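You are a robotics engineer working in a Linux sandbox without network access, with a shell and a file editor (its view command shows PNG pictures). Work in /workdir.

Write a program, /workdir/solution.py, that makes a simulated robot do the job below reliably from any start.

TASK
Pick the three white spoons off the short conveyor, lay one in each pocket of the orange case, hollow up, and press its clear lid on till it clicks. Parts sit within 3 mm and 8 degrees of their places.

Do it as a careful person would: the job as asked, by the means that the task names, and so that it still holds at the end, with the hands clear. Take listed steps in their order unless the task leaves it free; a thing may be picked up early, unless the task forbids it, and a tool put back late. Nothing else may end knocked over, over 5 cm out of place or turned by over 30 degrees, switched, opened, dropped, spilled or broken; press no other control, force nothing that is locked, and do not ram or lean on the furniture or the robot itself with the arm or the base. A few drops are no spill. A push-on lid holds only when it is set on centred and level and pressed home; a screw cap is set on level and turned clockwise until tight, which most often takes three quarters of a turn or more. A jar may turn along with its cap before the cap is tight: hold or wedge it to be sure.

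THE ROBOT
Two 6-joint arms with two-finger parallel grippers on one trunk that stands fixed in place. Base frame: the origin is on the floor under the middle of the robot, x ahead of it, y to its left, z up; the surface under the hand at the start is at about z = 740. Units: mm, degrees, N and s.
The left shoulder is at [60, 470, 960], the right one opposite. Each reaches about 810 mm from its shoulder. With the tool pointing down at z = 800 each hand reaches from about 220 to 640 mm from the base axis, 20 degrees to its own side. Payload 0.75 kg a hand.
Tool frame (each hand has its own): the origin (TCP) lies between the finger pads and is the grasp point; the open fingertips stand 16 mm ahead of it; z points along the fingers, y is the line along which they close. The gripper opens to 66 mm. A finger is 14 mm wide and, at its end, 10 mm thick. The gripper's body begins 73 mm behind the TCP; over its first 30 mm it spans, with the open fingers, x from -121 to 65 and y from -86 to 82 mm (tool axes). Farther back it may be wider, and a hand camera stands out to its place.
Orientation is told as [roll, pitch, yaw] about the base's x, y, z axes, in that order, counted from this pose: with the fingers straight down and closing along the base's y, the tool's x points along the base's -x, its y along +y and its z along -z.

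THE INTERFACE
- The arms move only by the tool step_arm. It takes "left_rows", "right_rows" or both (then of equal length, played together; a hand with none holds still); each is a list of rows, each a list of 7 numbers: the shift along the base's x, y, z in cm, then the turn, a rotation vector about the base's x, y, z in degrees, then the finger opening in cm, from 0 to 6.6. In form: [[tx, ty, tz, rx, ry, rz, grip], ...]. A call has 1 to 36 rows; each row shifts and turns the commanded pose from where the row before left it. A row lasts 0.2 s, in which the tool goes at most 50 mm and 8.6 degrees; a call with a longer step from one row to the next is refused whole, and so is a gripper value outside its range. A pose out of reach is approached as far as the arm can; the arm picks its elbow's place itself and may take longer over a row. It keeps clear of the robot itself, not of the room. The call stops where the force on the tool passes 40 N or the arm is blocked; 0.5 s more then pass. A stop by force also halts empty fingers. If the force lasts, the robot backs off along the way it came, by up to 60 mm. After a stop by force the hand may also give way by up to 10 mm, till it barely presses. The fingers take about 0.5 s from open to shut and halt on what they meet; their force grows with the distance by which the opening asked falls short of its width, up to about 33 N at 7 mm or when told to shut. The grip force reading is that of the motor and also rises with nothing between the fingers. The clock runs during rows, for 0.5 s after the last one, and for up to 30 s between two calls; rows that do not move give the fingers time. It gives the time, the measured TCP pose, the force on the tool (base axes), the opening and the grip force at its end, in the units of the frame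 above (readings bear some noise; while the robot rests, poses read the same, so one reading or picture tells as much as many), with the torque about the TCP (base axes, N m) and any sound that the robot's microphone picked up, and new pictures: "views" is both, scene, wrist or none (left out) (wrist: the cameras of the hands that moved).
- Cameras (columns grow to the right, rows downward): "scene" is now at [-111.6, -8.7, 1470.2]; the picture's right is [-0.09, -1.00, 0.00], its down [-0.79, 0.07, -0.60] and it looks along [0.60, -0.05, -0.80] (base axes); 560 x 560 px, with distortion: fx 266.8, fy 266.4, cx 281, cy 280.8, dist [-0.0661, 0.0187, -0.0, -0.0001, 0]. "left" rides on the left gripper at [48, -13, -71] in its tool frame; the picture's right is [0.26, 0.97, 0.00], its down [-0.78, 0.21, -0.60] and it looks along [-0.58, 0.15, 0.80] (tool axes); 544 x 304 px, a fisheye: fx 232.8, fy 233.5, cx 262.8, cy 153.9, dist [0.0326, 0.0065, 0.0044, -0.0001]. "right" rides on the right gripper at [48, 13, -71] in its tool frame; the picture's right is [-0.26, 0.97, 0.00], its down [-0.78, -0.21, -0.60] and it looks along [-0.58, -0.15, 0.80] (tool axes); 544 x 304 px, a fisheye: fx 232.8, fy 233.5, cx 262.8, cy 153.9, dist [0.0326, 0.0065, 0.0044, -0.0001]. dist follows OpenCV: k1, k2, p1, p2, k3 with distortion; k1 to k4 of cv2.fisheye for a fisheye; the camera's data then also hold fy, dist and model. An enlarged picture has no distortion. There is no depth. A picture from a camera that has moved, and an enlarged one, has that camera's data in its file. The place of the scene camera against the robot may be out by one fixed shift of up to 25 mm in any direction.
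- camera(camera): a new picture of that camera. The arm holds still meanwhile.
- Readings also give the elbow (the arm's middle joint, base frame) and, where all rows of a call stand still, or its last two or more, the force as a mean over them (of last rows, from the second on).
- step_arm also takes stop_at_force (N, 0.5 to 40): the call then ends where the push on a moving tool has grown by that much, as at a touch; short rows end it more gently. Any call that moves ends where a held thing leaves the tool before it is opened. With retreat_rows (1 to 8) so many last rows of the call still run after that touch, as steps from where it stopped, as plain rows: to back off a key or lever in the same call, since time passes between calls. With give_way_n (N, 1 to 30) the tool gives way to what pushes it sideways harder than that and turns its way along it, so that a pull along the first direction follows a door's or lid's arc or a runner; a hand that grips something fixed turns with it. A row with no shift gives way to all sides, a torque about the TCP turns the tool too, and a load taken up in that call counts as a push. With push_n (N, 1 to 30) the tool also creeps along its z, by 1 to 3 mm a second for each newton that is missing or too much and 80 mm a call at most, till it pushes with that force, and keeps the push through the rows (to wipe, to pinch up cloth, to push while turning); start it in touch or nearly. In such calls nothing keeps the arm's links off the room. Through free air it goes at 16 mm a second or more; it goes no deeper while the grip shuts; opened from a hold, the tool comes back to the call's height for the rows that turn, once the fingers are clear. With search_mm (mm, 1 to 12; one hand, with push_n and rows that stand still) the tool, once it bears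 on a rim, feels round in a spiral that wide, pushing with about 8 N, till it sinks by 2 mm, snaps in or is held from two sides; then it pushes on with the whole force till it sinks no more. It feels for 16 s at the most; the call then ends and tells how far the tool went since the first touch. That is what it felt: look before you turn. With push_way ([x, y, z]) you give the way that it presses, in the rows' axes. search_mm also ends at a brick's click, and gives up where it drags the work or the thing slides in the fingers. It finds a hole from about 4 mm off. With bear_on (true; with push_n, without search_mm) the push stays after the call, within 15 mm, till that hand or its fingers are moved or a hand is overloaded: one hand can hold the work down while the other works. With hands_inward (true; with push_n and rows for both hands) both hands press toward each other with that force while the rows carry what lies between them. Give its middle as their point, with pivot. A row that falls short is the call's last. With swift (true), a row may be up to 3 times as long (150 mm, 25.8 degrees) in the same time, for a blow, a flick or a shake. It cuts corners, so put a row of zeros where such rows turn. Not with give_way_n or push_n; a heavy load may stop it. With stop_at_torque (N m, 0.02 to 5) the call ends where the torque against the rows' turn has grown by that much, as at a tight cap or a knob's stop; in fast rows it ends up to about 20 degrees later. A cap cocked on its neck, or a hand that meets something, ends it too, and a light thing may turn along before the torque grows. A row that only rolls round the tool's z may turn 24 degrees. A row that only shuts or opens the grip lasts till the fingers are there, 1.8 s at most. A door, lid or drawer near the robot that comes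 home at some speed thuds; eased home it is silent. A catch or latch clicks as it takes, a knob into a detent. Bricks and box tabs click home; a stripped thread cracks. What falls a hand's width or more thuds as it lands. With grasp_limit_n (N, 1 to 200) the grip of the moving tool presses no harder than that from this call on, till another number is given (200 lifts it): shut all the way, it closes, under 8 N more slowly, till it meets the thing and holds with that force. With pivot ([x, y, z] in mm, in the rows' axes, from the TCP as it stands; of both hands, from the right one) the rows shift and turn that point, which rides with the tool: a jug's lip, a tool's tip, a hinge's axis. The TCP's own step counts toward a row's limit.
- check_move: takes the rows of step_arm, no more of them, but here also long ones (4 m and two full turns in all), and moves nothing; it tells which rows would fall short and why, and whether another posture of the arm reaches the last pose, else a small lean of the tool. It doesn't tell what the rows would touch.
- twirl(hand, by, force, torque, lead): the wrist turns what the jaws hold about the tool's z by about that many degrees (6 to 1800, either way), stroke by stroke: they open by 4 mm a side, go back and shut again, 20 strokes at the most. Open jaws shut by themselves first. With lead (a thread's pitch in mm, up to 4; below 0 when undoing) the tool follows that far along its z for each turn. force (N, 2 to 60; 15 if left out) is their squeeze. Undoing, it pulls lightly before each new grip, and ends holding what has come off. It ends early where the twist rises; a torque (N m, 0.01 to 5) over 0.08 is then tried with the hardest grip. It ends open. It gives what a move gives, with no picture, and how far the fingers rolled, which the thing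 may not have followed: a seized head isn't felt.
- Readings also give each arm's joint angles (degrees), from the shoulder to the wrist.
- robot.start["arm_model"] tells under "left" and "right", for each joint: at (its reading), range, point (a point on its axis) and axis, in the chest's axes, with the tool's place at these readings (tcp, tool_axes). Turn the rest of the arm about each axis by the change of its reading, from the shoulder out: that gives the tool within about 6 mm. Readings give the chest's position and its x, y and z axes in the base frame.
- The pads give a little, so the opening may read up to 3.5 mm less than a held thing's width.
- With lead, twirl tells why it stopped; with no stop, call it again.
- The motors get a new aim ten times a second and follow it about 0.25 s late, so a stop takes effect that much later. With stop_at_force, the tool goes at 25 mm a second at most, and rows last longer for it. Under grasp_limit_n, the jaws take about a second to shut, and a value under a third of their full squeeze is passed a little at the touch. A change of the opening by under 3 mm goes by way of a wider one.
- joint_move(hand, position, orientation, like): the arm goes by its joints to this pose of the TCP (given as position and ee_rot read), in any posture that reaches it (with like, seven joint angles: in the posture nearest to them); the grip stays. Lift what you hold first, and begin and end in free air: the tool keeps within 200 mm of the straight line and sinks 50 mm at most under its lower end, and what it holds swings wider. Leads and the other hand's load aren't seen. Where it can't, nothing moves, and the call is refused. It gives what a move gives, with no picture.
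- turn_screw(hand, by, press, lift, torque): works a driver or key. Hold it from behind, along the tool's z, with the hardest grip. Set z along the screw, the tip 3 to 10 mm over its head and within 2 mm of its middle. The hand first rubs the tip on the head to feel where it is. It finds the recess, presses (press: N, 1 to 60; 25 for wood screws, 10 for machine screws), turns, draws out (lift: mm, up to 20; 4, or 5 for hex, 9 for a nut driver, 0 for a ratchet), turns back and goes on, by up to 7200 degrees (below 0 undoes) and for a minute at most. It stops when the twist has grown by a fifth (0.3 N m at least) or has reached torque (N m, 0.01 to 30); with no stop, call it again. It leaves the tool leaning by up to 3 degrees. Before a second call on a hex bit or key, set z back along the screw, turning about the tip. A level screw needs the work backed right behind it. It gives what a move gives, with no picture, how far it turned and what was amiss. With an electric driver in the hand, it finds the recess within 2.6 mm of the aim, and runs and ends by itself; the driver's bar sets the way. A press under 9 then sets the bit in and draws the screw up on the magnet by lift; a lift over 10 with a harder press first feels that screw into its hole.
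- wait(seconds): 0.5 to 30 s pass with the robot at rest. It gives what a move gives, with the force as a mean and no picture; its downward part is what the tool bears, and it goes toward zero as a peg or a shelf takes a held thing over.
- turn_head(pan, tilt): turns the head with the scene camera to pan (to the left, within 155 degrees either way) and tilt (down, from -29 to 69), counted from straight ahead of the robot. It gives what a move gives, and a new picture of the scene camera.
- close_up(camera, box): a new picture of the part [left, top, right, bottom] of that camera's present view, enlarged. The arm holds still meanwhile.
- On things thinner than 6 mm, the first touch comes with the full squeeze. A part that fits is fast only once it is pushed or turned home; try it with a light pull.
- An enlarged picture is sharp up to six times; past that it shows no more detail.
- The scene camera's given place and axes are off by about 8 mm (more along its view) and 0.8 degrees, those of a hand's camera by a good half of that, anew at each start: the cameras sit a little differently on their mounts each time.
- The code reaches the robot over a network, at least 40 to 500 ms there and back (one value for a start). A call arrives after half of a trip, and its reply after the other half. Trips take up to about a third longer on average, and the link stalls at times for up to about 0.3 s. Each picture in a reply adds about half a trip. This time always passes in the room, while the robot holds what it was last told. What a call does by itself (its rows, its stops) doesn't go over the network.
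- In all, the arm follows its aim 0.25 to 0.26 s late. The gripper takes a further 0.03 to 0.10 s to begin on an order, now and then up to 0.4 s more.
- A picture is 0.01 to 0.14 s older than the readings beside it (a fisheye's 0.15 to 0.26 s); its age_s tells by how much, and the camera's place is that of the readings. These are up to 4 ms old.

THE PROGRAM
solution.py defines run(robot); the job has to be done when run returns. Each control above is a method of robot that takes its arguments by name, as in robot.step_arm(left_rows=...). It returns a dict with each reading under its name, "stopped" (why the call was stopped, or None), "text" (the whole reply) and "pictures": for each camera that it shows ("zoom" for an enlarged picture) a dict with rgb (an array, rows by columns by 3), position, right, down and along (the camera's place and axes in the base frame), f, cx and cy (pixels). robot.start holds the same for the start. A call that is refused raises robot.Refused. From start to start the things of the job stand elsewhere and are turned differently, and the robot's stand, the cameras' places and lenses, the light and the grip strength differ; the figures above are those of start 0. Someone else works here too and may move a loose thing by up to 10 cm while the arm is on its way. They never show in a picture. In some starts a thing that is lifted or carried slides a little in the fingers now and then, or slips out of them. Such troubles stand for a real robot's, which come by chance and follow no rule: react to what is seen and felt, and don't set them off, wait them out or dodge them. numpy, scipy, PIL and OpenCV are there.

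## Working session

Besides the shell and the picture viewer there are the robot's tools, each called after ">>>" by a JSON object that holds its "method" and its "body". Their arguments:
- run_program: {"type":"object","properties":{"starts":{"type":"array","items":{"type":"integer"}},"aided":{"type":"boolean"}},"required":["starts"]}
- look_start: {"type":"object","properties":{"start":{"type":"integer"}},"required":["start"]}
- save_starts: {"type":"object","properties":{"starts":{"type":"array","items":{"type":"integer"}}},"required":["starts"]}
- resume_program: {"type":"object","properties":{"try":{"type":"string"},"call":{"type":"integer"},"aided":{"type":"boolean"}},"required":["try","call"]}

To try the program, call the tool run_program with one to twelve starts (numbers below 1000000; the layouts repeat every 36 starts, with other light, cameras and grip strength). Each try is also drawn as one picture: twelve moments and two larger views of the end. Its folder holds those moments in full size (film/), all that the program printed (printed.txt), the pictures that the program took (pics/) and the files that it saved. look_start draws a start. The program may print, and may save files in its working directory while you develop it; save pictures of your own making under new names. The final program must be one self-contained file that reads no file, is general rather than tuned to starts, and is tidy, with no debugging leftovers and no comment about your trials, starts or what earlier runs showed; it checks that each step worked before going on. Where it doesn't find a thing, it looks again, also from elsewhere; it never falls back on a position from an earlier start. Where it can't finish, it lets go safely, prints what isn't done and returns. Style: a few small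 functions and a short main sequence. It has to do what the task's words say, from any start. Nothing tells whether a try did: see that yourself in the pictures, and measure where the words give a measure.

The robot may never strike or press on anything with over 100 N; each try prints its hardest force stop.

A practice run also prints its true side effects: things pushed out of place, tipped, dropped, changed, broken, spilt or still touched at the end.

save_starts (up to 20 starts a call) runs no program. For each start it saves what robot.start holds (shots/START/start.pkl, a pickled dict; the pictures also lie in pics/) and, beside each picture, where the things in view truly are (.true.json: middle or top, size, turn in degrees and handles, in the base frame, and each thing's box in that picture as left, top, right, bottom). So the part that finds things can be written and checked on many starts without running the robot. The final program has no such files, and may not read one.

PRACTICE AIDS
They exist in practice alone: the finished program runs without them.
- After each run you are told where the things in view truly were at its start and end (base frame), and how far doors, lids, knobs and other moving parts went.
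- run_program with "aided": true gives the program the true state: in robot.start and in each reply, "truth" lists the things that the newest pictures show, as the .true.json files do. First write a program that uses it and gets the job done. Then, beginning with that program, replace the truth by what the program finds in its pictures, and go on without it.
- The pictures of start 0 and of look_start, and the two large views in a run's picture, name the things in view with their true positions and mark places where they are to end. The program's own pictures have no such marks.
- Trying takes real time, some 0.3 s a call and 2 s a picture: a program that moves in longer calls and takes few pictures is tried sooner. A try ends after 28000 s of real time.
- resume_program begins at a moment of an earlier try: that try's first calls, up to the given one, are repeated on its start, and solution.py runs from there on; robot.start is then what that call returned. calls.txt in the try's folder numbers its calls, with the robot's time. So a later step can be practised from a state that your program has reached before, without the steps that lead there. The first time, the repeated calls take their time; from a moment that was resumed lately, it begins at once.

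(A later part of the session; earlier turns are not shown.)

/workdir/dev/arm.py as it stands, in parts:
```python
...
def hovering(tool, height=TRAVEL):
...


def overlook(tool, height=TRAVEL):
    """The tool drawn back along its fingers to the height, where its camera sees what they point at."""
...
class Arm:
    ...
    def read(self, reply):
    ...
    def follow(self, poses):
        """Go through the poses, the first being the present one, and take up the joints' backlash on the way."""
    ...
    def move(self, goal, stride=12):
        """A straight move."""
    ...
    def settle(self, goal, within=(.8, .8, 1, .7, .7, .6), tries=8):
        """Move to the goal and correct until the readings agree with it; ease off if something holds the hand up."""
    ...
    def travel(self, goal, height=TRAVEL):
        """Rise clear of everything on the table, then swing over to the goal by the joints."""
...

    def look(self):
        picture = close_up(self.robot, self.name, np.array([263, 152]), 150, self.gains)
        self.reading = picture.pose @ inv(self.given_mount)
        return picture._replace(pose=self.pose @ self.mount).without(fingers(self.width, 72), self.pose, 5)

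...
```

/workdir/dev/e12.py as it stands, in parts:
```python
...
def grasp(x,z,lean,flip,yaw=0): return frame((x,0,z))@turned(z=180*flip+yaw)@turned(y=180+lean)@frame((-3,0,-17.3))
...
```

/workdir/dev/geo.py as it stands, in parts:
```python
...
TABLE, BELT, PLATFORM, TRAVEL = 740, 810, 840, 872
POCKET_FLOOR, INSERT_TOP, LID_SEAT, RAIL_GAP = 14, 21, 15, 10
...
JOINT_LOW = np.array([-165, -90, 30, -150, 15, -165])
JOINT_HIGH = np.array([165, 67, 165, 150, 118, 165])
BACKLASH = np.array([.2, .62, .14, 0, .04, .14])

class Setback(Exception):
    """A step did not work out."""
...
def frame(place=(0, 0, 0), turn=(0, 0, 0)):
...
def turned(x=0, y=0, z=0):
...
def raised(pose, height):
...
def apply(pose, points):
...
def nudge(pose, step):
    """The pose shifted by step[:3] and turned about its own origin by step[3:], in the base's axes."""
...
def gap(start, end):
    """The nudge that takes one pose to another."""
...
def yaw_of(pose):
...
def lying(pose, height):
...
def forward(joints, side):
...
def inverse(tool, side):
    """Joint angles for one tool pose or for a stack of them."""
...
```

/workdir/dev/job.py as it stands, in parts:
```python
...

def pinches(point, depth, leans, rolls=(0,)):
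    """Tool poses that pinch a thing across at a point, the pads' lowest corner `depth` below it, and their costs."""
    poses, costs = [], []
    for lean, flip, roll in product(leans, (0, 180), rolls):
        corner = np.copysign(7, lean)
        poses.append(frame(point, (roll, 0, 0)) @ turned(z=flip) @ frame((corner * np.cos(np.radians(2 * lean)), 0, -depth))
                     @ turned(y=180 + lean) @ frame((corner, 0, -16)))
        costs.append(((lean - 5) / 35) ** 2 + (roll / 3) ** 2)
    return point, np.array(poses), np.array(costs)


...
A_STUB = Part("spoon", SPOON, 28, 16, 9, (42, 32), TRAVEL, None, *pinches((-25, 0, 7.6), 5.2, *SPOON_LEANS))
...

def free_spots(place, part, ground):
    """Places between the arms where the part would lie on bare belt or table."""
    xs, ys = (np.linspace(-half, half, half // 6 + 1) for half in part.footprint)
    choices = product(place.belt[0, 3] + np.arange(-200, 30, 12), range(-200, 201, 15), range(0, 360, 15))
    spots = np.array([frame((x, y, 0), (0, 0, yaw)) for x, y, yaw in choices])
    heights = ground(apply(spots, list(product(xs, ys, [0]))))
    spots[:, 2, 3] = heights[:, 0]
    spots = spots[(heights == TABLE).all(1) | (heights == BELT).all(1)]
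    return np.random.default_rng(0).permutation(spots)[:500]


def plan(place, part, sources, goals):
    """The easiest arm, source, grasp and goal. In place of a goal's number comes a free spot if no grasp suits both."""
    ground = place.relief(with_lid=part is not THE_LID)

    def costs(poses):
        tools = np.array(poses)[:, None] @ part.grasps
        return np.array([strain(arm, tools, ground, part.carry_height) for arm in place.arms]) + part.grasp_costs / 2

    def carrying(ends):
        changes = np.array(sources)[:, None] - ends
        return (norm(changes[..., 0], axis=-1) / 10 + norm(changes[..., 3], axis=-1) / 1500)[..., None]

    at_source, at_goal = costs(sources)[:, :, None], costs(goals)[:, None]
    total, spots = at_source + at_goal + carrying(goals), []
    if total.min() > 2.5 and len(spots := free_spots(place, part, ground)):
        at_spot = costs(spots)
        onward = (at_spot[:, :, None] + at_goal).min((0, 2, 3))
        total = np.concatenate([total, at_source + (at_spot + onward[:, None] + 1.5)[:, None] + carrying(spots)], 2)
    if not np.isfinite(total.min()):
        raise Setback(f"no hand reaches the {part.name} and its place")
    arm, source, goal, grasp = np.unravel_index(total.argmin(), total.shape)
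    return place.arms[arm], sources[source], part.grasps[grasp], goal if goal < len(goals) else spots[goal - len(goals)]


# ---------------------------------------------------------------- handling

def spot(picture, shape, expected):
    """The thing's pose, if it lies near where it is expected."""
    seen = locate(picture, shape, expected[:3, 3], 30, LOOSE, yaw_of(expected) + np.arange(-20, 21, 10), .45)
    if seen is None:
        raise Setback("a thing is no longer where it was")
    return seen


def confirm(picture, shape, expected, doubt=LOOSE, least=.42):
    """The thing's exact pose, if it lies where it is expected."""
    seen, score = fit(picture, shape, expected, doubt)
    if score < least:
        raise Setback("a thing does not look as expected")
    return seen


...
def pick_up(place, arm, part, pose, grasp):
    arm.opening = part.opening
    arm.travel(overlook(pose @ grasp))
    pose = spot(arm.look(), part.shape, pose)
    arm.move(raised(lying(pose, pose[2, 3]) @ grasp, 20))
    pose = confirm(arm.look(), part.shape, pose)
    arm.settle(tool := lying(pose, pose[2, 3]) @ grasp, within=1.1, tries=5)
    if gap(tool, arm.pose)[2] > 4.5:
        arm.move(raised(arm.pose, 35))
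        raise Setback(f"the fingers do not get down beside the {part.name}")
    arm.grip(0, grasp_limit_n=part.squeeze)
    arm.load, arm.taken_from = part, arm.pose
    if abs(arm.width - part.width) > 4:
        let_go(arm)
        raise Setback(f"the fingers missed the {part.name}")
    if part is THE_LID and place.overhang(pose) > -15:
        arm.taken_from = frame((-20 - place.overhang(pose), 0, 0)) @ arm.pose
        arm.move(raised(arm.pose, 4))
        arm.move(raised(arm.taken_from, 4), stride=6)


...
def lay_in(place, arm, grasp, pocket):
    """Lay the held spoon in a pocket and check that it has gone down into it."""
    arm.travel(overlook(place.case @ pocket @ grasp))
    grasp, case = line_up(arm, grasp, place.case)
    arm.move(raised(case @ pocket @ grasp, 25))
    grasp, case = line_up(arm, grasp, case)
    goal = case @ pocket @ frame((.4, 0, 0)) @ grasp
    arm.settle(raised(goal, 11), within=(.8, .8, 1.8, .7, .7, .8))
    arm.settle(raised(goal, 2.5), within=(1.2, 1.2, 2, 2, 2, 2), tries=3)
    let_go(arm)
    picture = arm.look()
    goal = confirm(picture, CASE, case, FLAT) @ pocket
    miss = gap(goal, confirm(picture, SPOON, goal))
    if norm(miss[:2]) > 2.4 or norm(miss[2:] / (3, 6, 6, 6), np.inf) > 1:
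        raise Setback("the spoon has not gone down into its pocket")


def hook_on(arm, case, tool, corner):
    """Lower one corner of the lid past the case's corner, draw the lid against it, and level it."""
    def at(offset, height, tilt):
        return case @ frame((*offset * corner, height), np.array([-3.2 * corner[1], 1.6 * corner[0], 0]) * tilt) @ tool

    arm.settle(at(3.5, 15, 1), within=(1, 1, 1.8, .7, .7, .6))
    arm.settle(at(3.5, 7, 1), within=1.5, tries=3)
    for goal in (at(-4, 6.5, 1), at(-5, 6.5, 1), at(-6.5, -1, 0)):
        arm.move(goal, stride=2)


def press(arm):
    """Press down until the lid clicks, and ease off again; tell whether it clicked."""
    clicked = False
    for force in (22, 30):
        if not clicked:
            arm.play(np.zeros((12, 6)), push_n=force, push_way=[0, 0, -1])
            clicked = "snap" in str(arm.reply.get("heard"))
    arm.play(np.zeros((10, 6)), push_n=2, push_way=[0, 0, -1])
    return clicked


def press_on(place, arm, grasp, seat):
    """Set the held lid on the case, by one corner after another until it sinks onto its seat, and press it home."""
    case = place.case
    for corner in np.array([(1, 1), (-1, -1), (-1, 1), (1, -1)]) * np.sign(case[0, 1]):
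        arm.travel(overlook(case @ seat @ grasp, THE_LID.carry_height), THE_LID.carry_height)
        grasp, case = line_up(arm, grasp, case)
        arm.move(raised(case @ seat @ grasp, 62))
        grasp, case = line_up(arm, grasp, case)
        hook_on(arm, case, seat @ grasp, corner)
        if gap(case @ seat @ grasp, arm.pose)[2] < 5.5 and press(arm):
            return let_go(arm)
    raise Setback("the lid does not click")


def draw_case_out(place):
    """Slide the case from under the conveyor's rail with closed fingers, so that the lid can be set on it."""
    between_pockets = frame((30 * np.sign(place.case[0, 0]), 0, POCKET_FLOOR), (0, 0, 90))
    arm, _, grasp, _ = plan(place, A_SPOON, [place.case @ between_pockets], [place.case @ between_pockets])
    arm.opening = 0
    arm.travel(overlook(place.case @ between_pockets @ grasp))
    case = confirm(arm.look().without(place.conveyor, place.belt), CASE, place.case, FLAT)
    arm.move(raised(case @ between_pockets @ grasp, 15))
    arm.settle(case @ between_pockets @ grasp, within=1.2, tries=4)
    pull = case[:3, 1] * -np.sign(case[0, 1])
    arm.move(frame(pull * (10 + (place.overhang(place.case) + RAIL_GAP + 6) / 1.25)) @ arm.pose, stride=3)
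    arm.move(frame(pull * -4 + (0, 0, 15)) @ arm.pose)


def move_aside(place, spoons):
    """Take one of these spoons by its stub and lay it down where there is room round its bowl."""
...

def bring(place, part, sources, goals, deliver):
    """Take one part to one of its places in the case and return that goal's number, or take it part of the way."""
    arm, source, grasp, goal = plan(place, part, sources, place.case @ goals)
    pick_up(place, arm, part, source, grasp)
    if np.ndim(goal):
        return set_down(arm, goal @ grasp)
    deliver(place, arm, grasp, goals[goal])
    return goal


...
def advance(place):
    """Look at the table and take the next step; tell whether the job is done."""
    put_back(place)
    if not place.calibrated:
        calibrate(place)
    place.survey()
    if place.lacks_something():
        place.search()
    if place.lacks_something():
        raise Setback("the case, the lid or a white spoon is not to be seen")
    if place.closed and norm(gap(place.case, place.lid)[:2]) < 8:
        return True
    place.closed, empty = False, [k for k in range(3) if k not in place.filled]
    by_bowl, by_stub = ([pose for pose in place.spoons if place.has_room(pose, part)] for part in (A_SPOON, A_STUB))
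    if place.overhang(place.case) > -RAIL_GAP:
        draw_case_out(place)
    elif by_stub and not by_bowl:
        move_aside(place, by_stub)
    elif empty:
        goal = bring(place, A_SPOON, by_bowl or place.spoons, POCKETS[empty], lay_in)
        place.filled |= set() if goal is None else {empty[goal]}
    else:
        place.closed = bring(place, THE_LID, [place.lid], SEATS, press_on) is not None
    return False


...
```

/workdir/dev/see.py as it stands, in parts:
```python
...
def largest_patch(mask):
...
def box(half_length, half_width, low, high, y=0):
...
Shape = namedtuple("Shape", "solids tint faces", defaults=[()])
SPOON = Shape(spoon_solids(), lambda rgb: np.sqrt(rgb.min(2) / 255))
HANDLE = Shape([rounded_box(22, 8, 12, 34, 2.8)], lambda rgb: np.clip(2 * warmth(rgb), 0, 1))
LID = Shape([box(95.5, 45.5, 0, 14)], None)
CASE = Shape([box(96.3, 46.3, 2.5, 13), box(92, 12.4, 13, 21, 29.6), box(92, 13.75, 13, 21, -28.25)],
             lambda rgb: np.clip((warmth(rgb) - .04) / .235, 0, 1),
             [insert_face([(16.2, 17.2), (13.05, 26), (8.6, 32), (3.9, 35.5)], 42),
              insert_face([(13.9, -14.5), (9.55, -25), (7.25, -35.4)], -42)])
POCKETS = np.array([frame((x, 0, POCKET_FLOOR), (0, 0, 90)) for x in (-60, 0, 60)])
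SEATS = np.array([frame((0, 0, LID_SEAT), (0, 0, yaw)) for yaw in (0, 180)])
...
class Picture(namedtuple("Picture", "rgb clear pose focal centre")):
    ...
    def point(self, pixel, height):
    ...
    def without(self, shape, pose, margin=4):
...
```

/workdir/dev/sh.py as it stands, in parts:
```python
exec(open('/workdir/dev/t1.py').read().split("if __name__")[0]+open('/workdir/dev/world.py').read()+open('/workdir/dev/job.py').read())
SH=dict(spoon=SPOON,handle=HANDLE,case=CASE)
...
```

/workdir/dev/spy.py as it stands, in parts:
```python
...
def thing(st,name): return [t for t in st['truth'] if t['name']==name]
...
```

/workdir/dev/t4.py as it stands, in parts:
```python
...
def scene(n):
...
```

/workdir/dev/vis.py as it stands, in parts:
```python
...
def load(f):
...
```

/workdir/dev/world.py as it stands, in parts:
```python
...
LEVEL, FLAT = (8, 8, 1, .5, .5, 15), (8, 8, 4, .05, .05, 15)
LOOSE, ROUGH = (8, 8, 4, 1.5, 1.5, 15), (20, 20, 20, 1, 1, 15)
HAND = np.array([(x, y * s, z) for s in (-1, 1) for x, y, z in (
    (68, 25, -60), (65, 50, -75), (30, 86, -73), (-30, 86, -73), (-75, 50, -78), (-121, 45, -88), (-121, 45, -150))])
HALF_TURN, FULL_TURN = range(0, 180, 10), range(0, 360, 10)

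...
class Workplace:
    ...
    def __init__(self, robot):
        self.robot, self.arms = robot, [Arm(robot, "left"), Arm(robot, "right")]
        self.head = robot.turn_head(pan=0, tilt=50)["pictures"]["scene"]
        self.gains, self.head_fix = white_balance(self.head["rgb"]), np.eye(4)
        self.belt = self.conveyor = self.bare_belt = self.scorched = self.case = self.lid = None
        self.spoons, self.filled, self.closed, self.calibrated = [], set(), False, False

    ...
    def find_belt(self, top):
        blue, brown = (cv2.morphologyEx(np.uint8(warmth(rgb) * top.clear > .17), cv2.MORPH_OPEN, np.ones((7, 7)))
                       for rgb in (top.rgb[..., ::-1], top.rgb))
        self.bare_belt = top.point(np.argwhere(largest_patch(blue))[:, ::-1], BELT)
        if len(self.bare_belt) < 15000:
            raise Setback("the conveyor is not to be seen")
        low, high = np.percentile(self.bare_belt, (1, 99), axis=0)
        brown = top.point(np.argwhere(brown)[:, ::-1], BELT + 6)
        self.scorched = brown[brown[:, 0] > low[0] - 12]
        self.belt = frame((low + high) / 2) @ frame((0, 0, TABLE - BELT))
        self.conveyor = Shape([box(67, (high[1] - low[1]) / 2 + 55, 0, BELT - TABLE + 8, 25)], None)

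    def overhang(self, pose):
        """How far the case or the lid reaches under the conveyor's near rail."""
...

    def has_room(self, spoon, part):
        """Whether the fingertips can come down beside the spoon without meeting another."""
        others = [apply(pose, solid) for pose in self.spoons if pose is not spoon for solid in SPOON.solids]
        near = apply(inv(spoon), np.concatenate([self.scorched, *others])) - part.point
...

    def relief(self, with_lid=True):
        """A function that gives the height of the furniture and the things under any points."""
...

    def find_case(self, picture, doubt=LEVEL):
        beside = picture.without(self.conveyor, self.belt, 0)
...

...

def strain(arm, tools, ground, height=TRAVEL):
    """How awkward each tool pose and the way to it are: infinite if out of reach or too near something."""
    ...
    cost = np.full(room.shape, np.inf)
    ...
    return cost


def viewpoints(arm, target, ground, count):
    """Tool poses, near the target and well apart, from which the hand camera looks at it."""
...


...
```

```bash
cd /workdir/dev; export OMP_NUM_THREADS=1; mkdir -p old; cp geo.py see.py arm.py world.py job.py dbg.py old/; cat t4.py | head -20; python3 - <<'E'
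import re
def sub(f,a,b):
    s=open(f).read(); assert s.count(a)==1,(f,a,s.count(a)); open(f,'w').write(s.replace(a,b))
# arm
sub('arm.py',"        self.reading = picture.pose @ inv(self.given_mount)\n","")
sub('arm.py','''    def look(self):''','''    def pressing(self, start, force):
        """Where to aim, from a touch at `start`, for the soft joints to press straight down with this force."""
        joints = inverse(start, self.side)
        levers = np.array([forward(joints + step, self.side)[2, 3] - start[2, 3] for step in np.eye(6)])
        return forward(joints - SOFTNESS * force * levers, self.side)

    def look(self):''')
sub('geo.py',"BACKLASH = np.array([.2, .62, .14, 0, .04, .14])","BACKLASH, SOFTNESS = np.array([.2, .62, .14, 0, .04, .14]), .0205")
# world
sub('world.py','''LOOSE, ROUGH = (8, 8, 4, 1.5, 1.5, 15), (20, 20, 20, 1, 1, 15)''','''LOOSE, TILTED, ROUGH = (8, 8, 4, 1.5, 1.5, 15), (4, 4, 2, 8, 8, 8), (20, 20, 20, 1, 1, 15)''')
sub('world.py',"self.belt = self.conveyor = self.bare_belt = self.scorched = self.case = self.lid = None","self.belt = self.conveyor = self.scorched = self.case = self.lid = None")
sub('world.py','''        self.bare_belt = top.point(np.argwhere(largest_patch(blue))[:, ::-1], BELT)
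        if len(self.bare_belt) < 15000:
            raise Setback("the conveyor is not to be seen")
        low, high = np.percentile(self.bare_belt, (1, 99), axis=0)
        brown = top.point(np.argwhere(brown)[:, ::-1], BELT + 6)
        self.scorched = brown[brown[:, 0] > low[0] - 12]
        self.belt = frame((low + high) / 2) @ frame((0, 0, TABLE - BELT))
        self.conveyor = Shape([box(67, (high[1] - low[1]) / 2 + 55, 0, BELT - TABLE + 8, 25)], None)
''','''        blue = top.point(np.argwhere(largest_patch(blue))[:, ::-1], BELT)
        if len(blue) < 15000:
            raise Setback("the conveyor is not to be seen")
        low, high = np.percentile(blue, (1, 99), axis=0)
        brown = top.point(np.argwhere(brown)[:, ::-1], BELT + 6)
        self.scorched = brown[brown[:, 0] > low[0] - 12]
        self.belt, half = frame((low + high) / 2) @ frame((0, 0, TABLE - BELT)), (high[1] - low[1]) / 2
        rails, motor = box(67, half + 25, 0, BELT - TABLE), box(67, 33, 0, BELT - TABLE + 8, half + 47)
        self.conveyor = Shape([rails, motor], None)
''')
s=open('world.py').read()
a=s.index("    def has_room"); b=s.index("    def find_case")
s=s[:a]+'''    def relief(self, leaving_out=None):
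        """A function that gives the height of the furniture and the things under any points."""
        def cells(points):
            return np.clip((points[..., :2] + (0, 800)) / 2, 0, (499, 799)).astype(np.int32)

        table, feet, wall = box(235, 600, -1, 0, -150), box(100, 300, 0, 1), box(200, 900, 0, 2000) + (385, 0, 0)
        solids = [apply(self.belt, solid) for solid in (table, feet, wall, *self.conveyor.solids)]
        solids.append(box(192, 800, 0, PLATFORM))
        for shape, pose in ((CASE, self.case), (LID, self.lid), *((SPOON, pose) for pose in self.spoons)):
            if pose is not None and pose is not leaving_out:
                solids += [apply(pose, solid) for solid in shape.solids]
        heights = np.zeros((800, 500), np.float32)
        for solid in sorted(solids, key=lambda solid: solid[:, 2].max()):
            cv2.fillConvexPoly(heights, cv2.convexHull(cells(solid)), float(solid[:, 2].max()))
        heights[tuple(cells(self.scorched).T[::-1])] = BELT + 8
        return lambda points: heights[tuple(np.moveaxis(cells(points), -1, 0)[::-1])]

    def view(self, arm, thing):
        """The hand camera's picture, without the conveyor if that could hide a part of the thing."""
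        picture = arm.look()
        return picture.without(self.conveyor, self.belt) if thing[2, 3] < BELT - 20 else picture

'''+s[b:]
open('world.py','w').write(s)
E
python3 - <<'E'
import pickle,numpy as np,glob
for f in sorted(glob.glob('/workdir/runs/023*/log.pkl')):
    L=pickle.load(open(f,'rb')); tr=[t['centre'] for _,_,r in L for t in r.get('truth',[]) if t['name']=='spoon case']
    print(f[-16:-8],tr[0],tr[-1],np.linalg.norm(np.subtract(tr[0],tr[-1])).round())
E
grep -v settle ../runs/023_start45/printed.txt | cut -c1-170 | head -16
```

```text
exec(open('/workdir/dev/t3.py').read().split("if __name__=='__main__':\n    print(layout")[0])
def things(s):
    out={}
    for f in glob.glob(f'/workdir/shots/{s}/pics/*.true.json'):
        for t in json.load(open(f))['things']: out[(t['name'],tuple(t['centre']))]=t
    return list(out.values())
class Fake:
    def __init__(s,n): s.start=pickle.load(open(f'/workdir/shots/{n}/start.pkl','rb'))
def scene(n):
    robot=Fake(n); arms=[Arm(robot,'left'),Arm(robot,'right')]
    place=Workplace.__new__(Workplace); place.arms=arms; place.robot=robot; place.case=place.lid=None; place.white=[]; place.scorched=[]
    for t in [t for t in things(n) if 'yaw' in t]:
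        T=frame((*t['centre'][:2],t.get('foot_top_z',[810])[0]),(0,0,t['yaw']))
        if t['name']=='spoon case': place.case=T
        elif t['name']=='case lid': place.lid=T
        elif t['name']=='long spoon': place.white.append(T)
        elif 'scorched' in t['name']: place.scorched.append(T)
    sp=np.array([T[:3,3] for T in place.white+place.scorched]); cx=round(np.median(sp[:,0])/50)*50
    place.belt=frame((cx,(sp[:,1].min()+sp[:,1].max())/2,BELT)); place.belt_reach=290
    return place
_start36 [417.0, 81.0, 750.0] [383.0, 69.0, 750.0] 36.0
_start44 [392.0, 93.0, 750.0] [366.0, 97.0, 750.0] 26.0
_start45 [352.0, 345.0, 750.0] [339.0, 348.0, 750.0] 13.0
_start47 [342.0, 88.0, 750.0] [309.0, 109.0, 750.0] 39.0
_start52 [352.0, 81.0, 750.0] [352.0, 81.0, 750.0] 0.0
_start66 [389.0, 62.0, 750.0] [388.0, 61.0, 750.0] 1.0
calibrated 34 [array([ 0. ,  0.1, -0.1,  1.9,  0.1,  0.8]), array([ 1.2,  0.4, -0.1, -3.2, -0.3, -2. ])] [array([-7.4,  4.8,  5.7,  0.2, -0.2, -0.7]), array([ 1.6,  0.6, 
survey 36 89.3 case (350.2 338.1 740.0 y-105.4 r-0.0 p0.1) lid (304.2 1.5 740.0 y90.1 r-0.0 p0.0) [(463, 328, 810), (489, 89, 810), (469, -16, 810)] set()
plan 36 spoon left from (358.1 367.1 754.0 y-15.4 r-0.1 p-0.0) lean -0 roll 0 to 0
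    38 spoon case (350.7 340.4 739.9 y-105.5 r-0.0 p0.0) d [ 0.5  2.2 -0.2 -0.1] 0.75 true [352.0, 345.0, 750.0] y-104.0 t0
survey 48 116.7 case (340.6 340.8 740.1 y-101.2 r0.1 p0.1) lid (304.2 1.4 740.0 y89.3 r-0.0 p-0.0) [(463, 328, 810), (489, 89, 810), (469, -16, 810)] set()
plan 48 spoon left from (346.4 370.2 754.0 y-11.2 r-0.1 p0.1) lean -0 roll 0 to 0
    50 spoon case (340.8 342.9 739.7 y-101.1 r0.1 p0.1) d [ 0.1  2.1 -0.4  0.1] 0.77 true [342.0, 347.0, 750.0] y-100.0 t0
survey 61 140.4 case (340.4 340.9 740.1 y-101.0 r0.1 p0.1) lid (304.3 1.5 740.0 y89.7 r-0.0 p-0.0) [(463, 328, 810), (489, 89, 810), (469, -16, 810)] set()
plan 61 spoon left from (346.1 370.3 754.0 y-11.0 r-0.1 p0.1) lean -0 roll 0 to 0
    63 spoon case (340.4 342.9 739.7 y-101.0 r0.1 p0.0) d [-0.   2.1 -0.4 -0. ] 0.72 true [342.0, 347.0, 750.0] y-100.0 t0
survey 72 161.6 case (340.4 340.9 740.1 y-101.0 r0.1 p0.1) lid (304.2 1.5 740.0 y90.2 r-0.0 p0.0) [(463, 328, 810), (489, 89, 810), (469, -16, 810)] set()
plan 72 spoon left from (346.1 370.3 754.0 y-11.0 r-0.1 p0.1) lean -0 roll 0 to 0
    74 spoon case (339.4 343.1 739.4 y-101.0 r0.1 p0.0) d [-1.   2.3 -0.7 -0. ] 0.74 true [342.0, 347.0, 750.0] y-100.0 t0
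survey 83 182.9 case (337.4 341.7 740.1 y-99.6 r0.0 p0.0) lid (304.3 1.5 740.0 y89.5 r-0.0 p-0.0) [(463, 328, 810), (489, 89, 810), (469, -16, 810)] set()
plan 83 spoon left from (462.9 327.8 810.0 y-131.2 r-0.0 p0.0) lean -0 roll 0 to 2
    85 long spoon (467.9 329.0 809.7 y-131.6 r0.1 p-0.1) d [ 5.1  1.3 -0.2 -0.4] 0.92 true [469.0, 338.0, 814.0] y-130.0 t0
```

```bash
cd /workdir/dev; export OMP_NUM_THREADS=1; python3 - <<'E'
def sub(f,a,b):
    s=open(f).read(); assert s.count(a)==1,(f,a,s.count(a)); open(f,'w').write(s.replace(a,b))
def between(f,a,b,new):
    s=open(f).read(); i=s.index(a); j=s.index(b,i); open(f,'w').write(s[:i]+new+s[j:])
between('world.py','HAND = np','HALF_TURN, FULL','''HAND = np.array([(68, 25, -60), (65, 50, -75), (30, 86, -73), (-30, 86, -73), (-75, 50, -78), (-121, 45, -88), (-121, 45, -150)])
FINGER = np.array([(x * s, y, z) for s in (-1, 1) for x, y, z in ((7, 0, 16), (7, 10, 16), (12, 15, -7), (18, 22, -30))])
''')
between('world.py','def strain','def viewpoints','''def strain(arm, tools, ground, opening=66, height=TRAVEL):
    """How awkward each tool pose and the way to it are: infinite if out of reach or too near something."""
    def clearance(side):
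        points = apply(tools[room > 0], np.r_[side, side * (1, -1, 1)])
        return (points[..., 2] - ground(points)).min(-1)

    joints = inverse(np.stack([tools, hovering(tools, height), overlook(tools, height)]), arm.side) - arm.offsets
    room = np.minimum(joints - JOINT_LOW, JOINT_HIGH - joints).min((0, -1))
    cost, body = np.full(room.shape, np.inf), clearance(HAND)
    clear = (body > 7) & (clearance(FINGER + (0, opening / 2, 0)) > -2)
    cost[room > 0] = np.where(clear, 2 * np.exp(-room[room > 0] / 4) + 3 * np.exp(-abs(body) / 10), np.inf)
    return cost


''')
between('job.py','def pinches','def free_spots','''def pinches(point, depth, leans, rolls=(0,), yaws=(0, 180)):
    """Tool poses that pinch a thing across at a point, the pads' lowest corner `depth` below it, and their costs."""
    poses, costs = [], []
    for lean, yaw, roll in product(leans, yaws, rolls):
        corner = np.copysign(7, lean)
        poses.append(frame(point, (roll, 0, 0)) @ turned(z=yaw) @ frame((corner * np.cos(np.radians(2 * lean)), 0, -depth))
                     @ turned(y=180 + lean) @ frame((corner, 0, -16)))
        costs.append(((lean - 5) / 35) ** 2 + (roll / 3) ** 2)
    return np.array(poses), np.array(costs)


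Part = namedtuple("Part", "name shape opening width squeeze footprint carry_height play grasps grasp_costs")
A_SPOON = Part("spoon", SPOON, 44, 33, 9, (42, 32), TRAVEL, (4, 1, 3, 3, 6, 3),
               *pinches((3.3, 0, 7.6), 5.2, range(-30, 41, 10), (0, -4, 4)))
THE_LID = Part("lid", HANDLE, 34, 16, 200, (108, 58), 900, (4, .5, 4, .1, .1, .3), *pinches((0, 0, 27), 9, range(-30, 31, 10)))
A_HOLLOW = Part("hollow", None, 0, 0, 0, None, TRAVEL, None, *pinches((0, 0, 2), 0, range(-30, 41, 10), yaws=range(0, 360, 30)))
BOWL = frame((6, 0, 0))


def effort(place, part, poses, ground):
    """How awkward it is to hold the part there, by arm, pose and grasp."""
    tools = np.array(poses)[:, None] @ part.grasps
    return np.array([strain(arm, tools, ground, part.opening, part.carry_height) for arm in place.arms]) + part.grasp_costs / 2


''')
between('job.py','def plan','# ---------------------------------------------------------------- handling','''def plan(place, part, sources, goals):
    """The easiest arm, source, grasp and goal. In place of a goal's number comes a free spot if no grasp suits both."""
    def carrying(ends):
        changes = np.array(sources)[:, None] - ends
        return (norm(changes[..., 0], axis=-1) / 10 + norm(changes[..., 3], axis=-1) / 1500)[..., None]

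    ground = place.relief(place.lid if part is THE_LID else None)
    at_source, at_goal = effort(place, part, sources, ground)[:, :, None], effort(place, part, goals, ground)[:, None]
    total, spots = at_source + at_goal + carrying(goals), []
    if total.min() > 2.5 and len(spots := free_spots(place, part, ground)):
        at_spot = effort(place, part, spots, ground)
        onward = (at_spot[:, :, None] + at_goal).min((0, 2, 3))
        total = np.concatenate([total, at_source + (at_spot + onward[:, None] + 1.5)[:, None] + carrying(spots)], 2)
    (arm, source, goal, grasp), _ = easiest(total, part)
    return place.arms[arm], sources[source], part.grasps[grasp], goal if goal < len(goals) else spots[goal - len(goals)]


def easiest(costs, part):
    if not np.isfinite(costs.min()):
        raise Setback(f"no hand reaches the {part.name} and its place")
    return np.unravel_index(costs.argmin(), costs.shape), costs.min()


def plan_slide(place, spoon):
    """The arm, its pose in the spoon's bowl and the shortest clear shift to where the spoon is easy to pinch."""
    ground = place.relief(spoon)
    shifts = np.array(list(product(range(-100, 101, 10), range(-100, 101, 10), [0])))
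    ends = np.array([frame(shift) @ spoon for shift in shifts])
    outline = apply(spoon, np.concatenate(SPOON.solids) * (1.1, 1.2, 0))
    swept = ground(outline + (np.linspace(.1, 1, 10)[:, None, None] * shifts)[:, :, None])
    costs = (20 * (abs(swept - spoon[2, 3]) > 4).mean((0, 2)) + norm(shifts, axis=1) / 60
             + effort(place, A_SPOON, ends, ground).min((0, 2)))
    best = np.argsort(costs)[:30]
    pokes = effort(place, A_HOLLOW, [spoon @ BOWL, *ends[best] @ BOWL], ground)
    (arm, end, poke), _ = easiest(pokes[:, :1] + pokes[:, 1:] + costs[best, None], A_SPOON)
    return place.arms[arm], BOWL @ A_HOLLOW.grasps[poke], shifts[best[end]]


''')
s=open('job.py').read()
s=s.replace("(arm, source, goal, grasp), _ = easiest","arm, source, goal, grasp = easiest").replace("(arm, end, poke), _ = easiest","arm, end, poke = easiest").replace("costs.shape), costs.min()","costs.shape)")
open('job.py','w').write(s)
sub('job.py',"doubt=LOOSE, least=.42","doubt=LOOSE, least=.3")
sub('job.py','''    pose = spot(arm.look(), part.shape, pose)
    arm.move(raised(lying(pose, pose[2, 3]) @ grasp, 20))
    pose = confirm(arm.look(), part.shape, pose)
''','''    pose = spot(place.view(arm, pose), part.shape, pose)
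    arm.move(raised(lying(pose, pose[2, 3]) @ grasp, 20))
    pose = confirm(place.view(arm, pose), part.shape, pose)
''')
sub('job.py',"frame((.4, 0, 0)) @ grasp","frame((.8, 0, 0)) @ grasp")
sub('job.py','''    miss = gap(goal, confirm(picture, SPOON, goal))
    if norm(miss[:2]) > 2.4 or norm(miss[2:] / (3, 6, 6, 6), np.inf) > 1:
''','''    miss = gap(np.eye(4), inv(goal) @ confirm(picture, SPOON, goal, TILTED))
    if norm(miss[:2]) > 2.2 or (abs(miss[2:]) > (2.5, 5, 3.8, 5)).any():
''')
sub('job.py',"(at(-4, 6.5, 1), at(-5, 6.5, 1), at(-6.5, -1, 0))","(at(-3, 6.5, 1), at(-4, 6.5, 1), at(-5, -1, 0))")
between('job.py','def press(arm)','def press_on','''def press(arm):
    """Press harder and harder until the lid clicks, and ease off again; tell whether it clicked."""
    aims, clicked = [arm.pose], False
    while not clicked and len(aims) < 9:
        aims.append(arm.pressing(aims[0], 6 + 3 * len(aims)))
        arm.follow(aims[-2:])
        clicked = "snap" in str(arm.reply.get("heard"))
    arm.follow(aims[::-1])
    return clicked


''')
between('job.py','def draw_case_out','def bring','''def slide(arm, tool, shift):
    """Set the closed fingertips into a hollow and draw it along."""
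    arm.move(raised(tool, 15))
    arm.settle(raised(tool, 6), within=1.5, tries=4)
    arm.follow([nudge(arm.pose, np.r_[shift * part, 0, 0, 0] - (0, 0, 8, 0, 0, 0) * np.array(k > 0))
                for k, part in enumerate(np.r_[0, np.linspace(0, 1, int(norm(shift) / 3) + 2)])])
    arm.move(frame(shift * -3 / norm(shift) + (0, 0, 20)) @ arm.pose)


def draw_case_out(place):
    """Slide the case from under the conveyor's rail, so that the lid can be set on it."""
    channel = frame((30 * np.sign(place.case[0, 0]), 1.4, POCKET_FLOOR))
    arm, _, poke = easiest(effort(place, A_HOLLOW, [place.case @ channel], place.relief()), A_HOLLOW)
    arm, poke = place.arms[arm], channel @ A_HOLLOW.grasps[poke]
    arm.opening = 0
    arm.travel(overlook(place.case @ poke))
    case = confirm(place.view(arm, place.case), CASE, place.case, FLAT)
    slide(arm, case @ poke, case[:3, 1] * -np.sign(case[0, 1]) * (13 + (place.overhang(case) + RAIL_GAP + 5) / 1.25))


def draw_spoon_out(place, spoon):
    """Slide a spoon that is hard to pinch where it lies to a better place."""
    arm, poke, shift = plan_slide(place, spoon)
    arm.opening = 0
    arm.travel(overlook(spoon @ poke))
    with suppress(Setback):
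        spoon = lying(seen := spot(place.view(arm, spoon), SPOON, spoon), seen[2, 3])
    slide(arm, spoon @ poke, shift)


''')
sub('job.py','''    by_bowl, by_stub = ([pose for pose in place.spoons if place.has_room(pose, part)] for part in (A_SPOON, A_STUB))
''','')
sub('job.py','''    elif by_stub and not by_bowl:
        move_aside(place, by_stub)
''','''    elif empty and effort(place, A_SPOON, place.spoons, place.relief()).min() > 2.5:
        draw_spoon_out(place, place.spoons[0])
''')
sub('job.py',"by_bowl or place.spoons","place.spoons")
E
cat > t9.py <<'E'
exec(open('/workdir/dev/t4.py').read().split("if __name__=='__main__':\n  for n")[0])
exec(open('/workdir/dev/job.py').read())
_e=easiest
def easiest(c,p): globals()['COST']=c.min(); return _e(c,p)
def scene2(n):
    p=scene(n); cx=p.belt[0,3]; sc=[T for T in p.scorched if abs(yaw_of(T)-38)<3][0]; cy=round((sc[1,3]-95)/50)*50
    if len(p.scorched)<2: p.scorched.append(frame((cx,cy-200,810),(0,0,-160)))
    p.belt=frame((cx-9,cy,TABLE)); p.conveyor=Shape([box(67,295,0,70),box(67,33,0,78,317)],None); p.spoons=list(p.white); p.filled=set()
    g=np.array([(x,y,6) for x in range(-34,35) for y in range(-17,18) if (x/34)**2+(y/17)**2<1.]); p.scorched=np.concatenate([apply(T,g) for T in p.scorched])
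    return p
def desc(part,G): return f"lean{np.degrees(np.arcsin(G[2,0])):.0f}"+(f" roll{np.degrees(np.arcsin(G[2,1])):.0f}" if abs(G[2,1])>.01 else '')
f=lambda T:(int(T[0,3]),int(T[1,3]),int(T[2,3]),int(yaw_of(T)))
if __name__=='__main__':
 for n in map(int,sys.argv[1:]) if len(sys.argv)>1 else range(36):
    p=scene2(n); o=[]; t0=time.time(); C0=p.case
    if p.overhang(p.case)>-10:
        E=effort(p,A_HOLLOW,[p.case@frame((30*np.sign(p.case[0,0]),1.4,14))],p.relief())
        while p.overhang(p.case)>-14:
            sx=np.sign(p.case[0,0]); sy=-np.sign(p.case[0,1]); p.case=p.case@frame((0,.81*sy,0),(0,0,sx*sy*57.3/156))
        o.append(f'drag {gap(C0,p.case)[[0,1,5]].round()} {E.min():.1f}')
    for k in range(12):
        free=[k for k in range(3) if k not in p.filled]
        try:
          if free and (e:=effort(p,A_SPOON,p.spoons,p.relief()).min())>2.5:
            a,G,sh=plan_slide(p,p.spoons[0]); o.append(f'SLIDE {e:.1f} {a.name[0]} {desc(0,G)} {COST:.1f} {f(p.spoons[0])} {sh[:2]}'); p.spoons[0]=frame(sh)@p.spoons[0]
          elif free:
            a,S,G,g=plan(p,A_SPOON,p.spoons,p.case@POCKETS[free]); p.spoons=[T for T in p.spoons if T is not S]
            if np.ndim(g): p.spoons.append(g); o.append(f'{a.name[0]} {desc(A_SPOON,G)} {COST:.1f} {f(S)}->{f(g)}')
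            else: p.filled.add(free[g]); o.append(f'{a.name[0]} {desc(A_SPOON,G)} {COST:.1f}')
          else:
            a,S,G,g=plan(p,THE_LID,[p.lid],p.case@SEATS)
            o.append(f'LID {a.name[0]} {desc(THE_LID,G)} {COST:.1f}'+(f'{f(S)}->{f(g)}' if np.ndim(g) else ''))
            if np.ndim(g): p.lid=g
            else: break
        except Setback as e: o.append('FAIL '+str(e)+str([f(T) for T in p.spoons])); break
    print(n,' | '.join(o),round(time.time()-t0))
E
python3 t9.py
```

```text
0 drag [-25.  -9. -12.] 0.1 | l lean-0 0.4 | r lean20 0.7 | l lean30 1.3 | LID r lean30 1.4 0
1 r lean-0 0.3 | l lean-0 0.4 | r lean-10 0.9 | LID r lean-10 0.6 0
2 l lean-0 0.3 | l lean40 1.3 | r lean30 roll4 5.2 (542, -93, 810, -66)->(509, 10, 810, -90) | l lean30 1.0 | LID r lean-0 2.4(403, -108, 740, -90)->(365, -95, 740, -90) | LID l lean20 1.0 3
3 l lean20 0.5 | l lean30 2.3 (554, 24, 810, 163)->(521, 130, 810, 180) | l lean-0 0.4 | FAIL no hand reaches the spoon and its place[(532, 363, 805, -51)] 1
4 r lean-0 0.3 | l lean-0 0.3 | r lean-20 1.3 | LID r lean-10 0.8 0
5 l lean-0 0.3 | r lean20 0.6 | r lean-30 1.8 | LID r lean30 1.1 0
6 l lean20 0.5 | r lean10 2.0 (506, -109, 810, -11)->(291, 25, 740, 90) | l lean10 0.4 | SLIDE inf l lean-0 0.2 (479, 258, 810, -159) [  0 -10] | l lean-0 0.2 | LID l lean-20 2.1 1
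7 drag [-22.  -2. -10.] 0.1 | r lean10 0.3 | l lean10 0.3 | r lean-0 0.5 | LID r lean-0 0.3 0
8 drag [-29.   1.   8.] 0.1 | l lean-0 0.3 | r lean20 0.9 | l lean10 roll-4 3.7 | LID r lean20 1.0 1
9 drag [-6.  1.  3.] 0.1 | l lean-0 0.3 | l lean10 0.7 | l lean30 2.5 (484, -12, 810, 92)->(459, 100, 810, 90) | l lean-0 0.6 | LID l lean-0 0.3 1
10 drag [-9. -1. -4.] 0.0 | l lean20 1.0 | l lean-30 1.2 | r lean20 2.2 (510, -120, 810, 85)->(459, 10, 810, 90) | l lean10 0.6 | LID r lean-0 1.8(347, -103, 740, -104)->(315, -65, 740, -90) | LID l lean10 0.3 3
11 l lean-0 0.3 | l lean10 0.6 | r lean-0 0.7 | LID r lean20 1.1 0
12 drag [-21.   9.  10.] 0.1 | l lean10 0.3 | r lean-0 0.4 | r lean-20 0.9 | LID r lean-0 0.5 0
13 r lean30 0.7 | l lean20 0.8 | r lean-0 2.6 (542, -162, 810, -76)->(377, -65, 740, -14) | l lean20 0.9 | LID r lean30 1.4 1
14 drag [-17.  -5.  -8.] 0.1 | l lean-0 0.2 | r lean-0 1.8 (493, -126, 810, -178)->(303, -5, 740, 180) | l lean-0 0.4 | r lean30 2.5 (537, -12, 810, -112)->(459, 25, 810, -90) | l lean10 0.4 | LID r lean-0 2.1(345, -172, 740, -118)->(315, -95, 740, -90) | LID l lean20 0.6 4
15 l lean-0 0.2 | r lean10 0.4 | l lean30 2.3 (487, -23, 810, 164)->(483, 160, 810, 180) | l lean-0 0.4 | LID r lean10 0.4 1
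16 l lean-0 0.3 | r lean-10 0.5 | SLIDE inf r lean10 0.8 (512, -65, 810, -52) [-20 -20] | r lean10 2.5 (492, -85, 810, -52)->(291, -65, 740, 90) | l lean10 0.8 | LID r lean20 1.1 1
17 l lean-0 0.4 | r lean-20 2.3 (525, -69, 810, 52)->(341, 25, 740, 90) | l lean-0 0.3 | l lean30 2.5 (556, 16, 810, 163)->(521, 85, 810, 180) | l lean10 0.6 | LID r lean-0 1.8(419, -64, 740, -98)->(365, -35, 740, -90) | LID l lean10 0.3 4
18 drag [-3. -1. -1.] 0.1 | l lean-0 0.6 | r lean20 2.0 (556, -132, 810, 149)->(533, -185, 810, 165) | r lean-0 0.5 | SLIDE 2.6 r lean20 1.4 (545, -42, 810, -72) [-40 -20] | r lean20 2.3 (505, -62, 810, -72)->(521, -185, 810, -75) | r lean20 0.6 | LID r lean10 0.4 3
19 l lean-0 0.3 | r lean-0 0.7 | l lean-20 2.2 (486, 1, 810, 140)->(507, 175, 810, 135) | l lean-0 0.3 | LID r lean20 0.6 1
20 l lean-0 0.3 | l lean-30 1.3 | r lean10 1.8 (482, -100, 810, -65)->(303, 10, 740, -75) | l lean-0 0.4 | LID r lean10 1.8(350, -210, 740, 108)->(315, -50, 740, 90) | LID l lean10 0.3 3
21 l lean10 0.2 | r lean20 0.8 | r lean30 6.6 (547, -66, 810, 95)->(533, -140, 810, 0) | r lean30 4.2 (533, -140, 810, 0)->(521, -20, 810, 0) | l lean40 2.1 | LID r lean30 1.4 2
22 drag [-5.  0.  2.] 0.1 | l lean-0 0.2 | r lean-0 0.4 | l lean-20 0.7 | LID r lean10 0.7 0
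23 l lean-0 0.2 | r lean30 2.8 (501, -10, 810, 25)->(459, 55, 810, 90) | l lean-0 0.4 | l lean-30 roll-4 4.0 | LID l lean10 0.5 2
24 l lean-0 0.4 | r lean20 2.0 (543, -115, 810, 93)->(341, 10, 740, 90) | l lean-0 0.3 | l lean30 2.3 (527, 11, 810, 169)->(521, 175, 810, 180) | l lean-0 0.4 | LID r lean-0 2.0(405, -101, 740, -106)->(365, -65, 740, -90) | LID l lean20 0.5 4
25 l lean-0 0.2 | r lean-0 1.9 (502, -126, 810, -155)->(303, 10, 740, 180) | l lean-0 0.1 | r lean10 2.1 (489, -29, 810, -111)->(339, 10, 740, 180) | l lean-0 0.2 | LID l lean30 1.4 2
26 l lean-0 0.3 | l lean-30 1.5 | r lean10 2.6 (483, -121, 810, 178)->(459, -20, 810, -90) | l lean-20 1.1 | LID l lean10 0.5 1
27 l lean-0 0.3 | l lean-30 1.4 | r lean30 3.5 (532, 39, 810, -119)->(459, 40, 810, -90) | l lean10 0.3 | LID r lean-0 1.9(346, -144, 740, -119)->(315, -65, 740, -90) | LID l lean10 0.3 3
28 drag [-14.  -6.  -7.] 0.0 | l lean-0 0.3 | r lean10 0.4 | r lean-20 2.6 (497, -3, 810, -147)->(315, -50, 740, 150) | l lean-10 0.6 | LID r lean-0 2.6(347, -172, 740, -121)->(327, -170, 740, -90) | LID r lean20 1.3 3
29 l lean-0 0.3 | l lean-0 0.4 | l lean20 2.2 (466, -14, 810, -91)->(459, 100, 810, -90) | l lean-0 0.4 | LID l lean-0 0.3 1
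30 r lean10 1.0 | l lean30 1.2 | FAIL no hand reaches the spoon and its place[(600, 211, 804, 122)] 0
31 l lean-0 0.3 | r lean-0 1.9 (497, -98, 810, -111)->(303, -5, 740, -105) | l lean-0 0.3 | r lean20 2.6 (503, 3, 810, 25)->(315, 25, 740, 90) | l lean-0 0.4 | LID r lean-0 1.7(370, -85, 740, -113)->(327, -35, 740, -90) | LID l lean10 0.3 4
32 drag [-9. -3. -4.] 0.0 | l lean-0 0.3 | l lean-10 0.6 | l lean-30 1.5 | LID r lean-0 1.7(328, -142, 740, -102)->(315, -50, 740, -90) | LID l lean10 0.3 1
33 drag [-6. -2. -3.] 0.0 | r lean30 1.0 | r lean10 2.2 (552, -125, 810, 161)->(341, -35, 740, -90) | l lean10 0.4 | FAIL no hand reaches the spoon and its place[(539, 163, 805, -44)] 1
34 l lean-0 0.3 | l lean-30 1.3 | SLIDE 3.0 r lean20 1.2 (540, -67, 810, -59) [-40 -30] | r lean30 4.0 (500, -97, 810, -59)->(509, 10, 810, -90) | l lean-30 1.5 | LID l lean20 0.8 1
35 l lean-10 0.4 | r lean10 1.9 (550, -158, 810, -114)->(341, -5, 740, -90) | l lean-0 0.4 | l lean40 3.2 (536, -47, 810, 157)->(521, 145, 810, 180) | l lean-0 0.2 | LID r lean-0 2.1(420, -181, 740, -108)->(365, -80, 740, -90) | LID l lean20 0.7 4
```

```bash
cd /workdir/dev; export OMP_NUM_THREADS=1; cat > ed.py <<'E'
def sub(f,a,b):
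    s=open(f).read(); assert s.count(a)==1,(f,a,s.count(a)); open(f,'w').write(s.replace(a,b))
def between(f,a,b,new):
    s=open(f).read(); i=s.index(a); j=s.index(b,i); open(f,'w').write(s[:i]+new+s[j:])
E
python3 - <<'E'
from ed import *
between('job.py','def slide','def draw_case_out','''def slide(arm, tool, shift):
    """Set the closed fingertips into a hollow and draw it along."""
    arm.move(raised(tool, 20))
    arm.settle(raised(tool, 9), within=1.5, tries=4)
    arm.settle(tool, within=1.5, tries=2)
    arm.move(frame(shift) @ tool, stride=3)
    arm.move(frame(shift * -3 / norm(shift) + (0, 0, 25)) @ arm.pose)


''')
sub('job.py','(13 + (place.overhang(case)','(14 + (place.overhang(case)')
sub('job.py',"BOWL = frame((6, 0, 0))","BOWL = frame((6, 0, -1))")
sub('job.py',"shifts = np.array(list(product(range(-100, 101, 10), range(-100, 101, 10), [0])))","shifts = np.array([(x, y, 0) for x, y in product(range(-100, 101, 10), repeat=2) if np.hypot(x, y) > 20])")
sub('job.py',"place.relief()).min() > 2.5","place.relief()).min() > 1.5")
sub('t9.py',"min())>2.5","min())>1.5")
sub('t9.py',"p.spoons=list(p.white)","p.spoons=[lying(T,810) for T in p.white]")
E
python3 t9.py | grep -E "SLIDE|FAIL|^3 |^33|^30"
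```

```text
2 l lean-0 0.3 | l lean40 1.3 | SLIDE 1.5 r lean20 0.8 (542, -93, 810, -66) [-20 -10] | r lean30 3.5 (522, -103, 810, -66)->(509, 10, 810, -90) | l lean30 1.0 | LID r lean-0 2.4(403, -108, 740, -90)->(365, -95, 740, -90) | LID l lean20 1.0 3
3 l lean20 0.5 | l lean30 0.9 | l lean30 2.3 (554, 24, 810, 163)->(521, 130, 810, 180) | l lean-0 0.4 | LID r lean10 1.8(373, -141, 740, 90)->(365, -50, 740, 90) | LID l lean10 0.4 3
6 l lean20 0.5 | r lean10 2.0 (506, -109, 810, -11)->(291, 25, 740, 90) | l lean10 0.4 | SLIDE inf l lean10 0.4 (479, 258, 810, -159) [ 10 -20] | l lean-0 0.2 | LID l lean-20 2.1 1
16 l lean-0 0.3 | r lean-10 0.5 | SLIDE inf r lean10 0.8 (512, -65, 810, -52) [-20 -20] | r lean10 2.5 (492, -85, 810, -52)->(291, -65, 740, 90) | l lean10 0.8 | LID r lean20 1.1 1
18 drag [-3. -1. -1.] 0.1 | l lean-0 0.6 | r lean20 2.0 (556, -132, 810, 149)->(533, -185, 810, 165) | r lean-0 0.5 | SLIDE 2.6 r lean20 1.4 (545, -42, 810, -72) [-40 -20] | r lean20 2.3 (505, -62, 810, -72)->(521, -185, 810, -75) | r lean20 0.6 | LID r lean10 0.4 3
23 l lean-0 0.2 | r lean30 2.8 (501, -10, 810, 25)->(459, 55, 810, 90) | l lean-0 0.4 | SLIDE 1.7 l lean20 2.3 (545, 82, 810, 34) [-90   0] | l lean-0 0.2 | LID l lean10 0.5 1
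30 l lean10 0.3 | r lean10 1.0 | l lean30 1.2 | LID r lean20 0.8 0
33 drag [-6. -2. -3.] 0.0 | r lean30 1.0 | r lean10 2.2 (552, -125, 810, 161)->(341, -35, 740, -90) | l lean10 0.4 | SLIDE inf l lean10 0.9 (539, 163, 810, -44) [-10 -20] | l lean-0 0.4 | LID r lean-0 3.1(422, -170, 740, -62)->(365, -110, 740, -90) | LID l lean30 1.6 3
34 l lean-0 0.3 | l lean-30 1.3 | SLIDE 3.0 r lean20 1.2 (540, -67, 810, -59) [-40 -30] | r lean30 4.0 (500, -97, 810, -59)->(509, 10, 810, -90) | l lean-30 1.5 | LID l lean20 0.8 1
```

```bash
cd /workdir/dev; export OMP_NUM_THREADS=1; cat t18.py; cat t3.py | head -30
```

```text
"""overview pictures of a run: t18.py RUN n..  (n = call of the 2nd close-up)"""
exec(open('/workdir/dev/sh.py').read().split("if __name__=='__main__':\n    S=")[0])
L=pickle.load(open(f'/workdir/runs/{sys.argv[1]}/log.pkl','rb'))
class Replay:
    def __init__(s,L): s.L=L; s.i=0; s.start=L[0][2]
    def __getattr__(s,k):
        def g(**kw):
            s.i+=1; assert s.L[s.i][0]==k,(s.i,k,s.L[s.i][0]); return s.L[s.i][2]
        return g
Arm.park=lambda a:None
R=Replay(L); place=Workplace(R); first=next(i for i,c in enumerate(L) if c[0]=='close_up' and c[1]['camera']=='scene'); R.i=first-1
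C=[t for t in L[0][2]['truth'] if t['name']=='spoon case'][0]; C=frame((*C['centre'][:2],740),(0,0,C['yaw']))
place.head_fix=C@inv(place.find_case(place.overview(),ROUGH)); REC=[]; _fit=fit; out=[]
def fit(p,sh,*a,**k):
    r=_fit(p,sh,*a,**k); REC.append((sh,r)); return r
for n in map(int,sys.argv[2:]):
    R.i=n-2; REC.clear(); place.survey(); R.i=n-2; top=place.overview()
    for sh,(T,sc) in REC:
        if sc>.25 or sh is not SPOON: print(n,'spoon' if sh is SPOON else 'lid' if sh is HANDLE else 'case',T[:3,3].round(1),round(yaw_of(T)),round(sc,2))
    print([(t['name'],t['centre'],t['yaw'],t['tilt']) for t in L[n][2]['truth']+L[n-1][2]['truth'] if 'yaw' in t])
    things=[(CASE,place.case),(HANDLE,place.lid)]+[(SPOON,T) for T in place.spoons]
    out.append(label(np.ascontiguousarray(draw(top,things,2)[400:2000,100:1040]),n))
cv2.imwrite('/workdir/pics/m.png',np.hstack(out))
import sys; sys.path.insert(0,'/workdir/dev')
exec(open('/workdir/dev/t1.py').read().split("if __name__")[0]+open('/workdir/dev/world.py').read())
import json,glob
def layout(s):
    d=json.load(open(glob.glob(f'/workdir/shots/{s}/pics/*scene.true.json')[0] if glob.glob(f'/workdir/shots/{s}/pics/*scene.true.json') else glob.glob(f'/workdir/shots/{s}/*scene*true.json')[0]))
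    return d
class Replay:
    class Refused(Exception): pass
    def __init__(s,L): s.L=L; s.i=0; s.start=L[0][2]
    def __getattr__(s,k):
        def g(**kw):
            s.i+=1; assert s.L[s.i][0]==k,(s.i,k,s.L[s.i][0]); return s.L[s.i][2]
        return g
if __name__=='__main__':
    print(layout(9))
    L=pickle.load(open('/workdir/runs/019_start9/log.pkl','rb')); robot=Replay(L)
    import cProfile
    arms=[Arm(robot,'left'),Arm(robot,'right')]
    for a in arms: a.measure_camera(); a.park()
    place=Workplace(robot,arms)
    cProfile.run('top=place.survey()',sort='cumtime',filename='/tmp/prof')
    import pstats; pstats.Stats('/tmp/prof').sort_stats('tottime').print_stats(10)
    for sh,T in place.things(): print(None if T is None else (T[:3,3].round(1),round(yaw_of(T),1)))
    for a in arms:
        t=time.time(); print(len(viewpoints(a,place.case[:3,3],place.relief(),5)),time.time()-t)
    cv2.imwrite('/workdir/pics/m.png',draw(top,place.things(),1))
```

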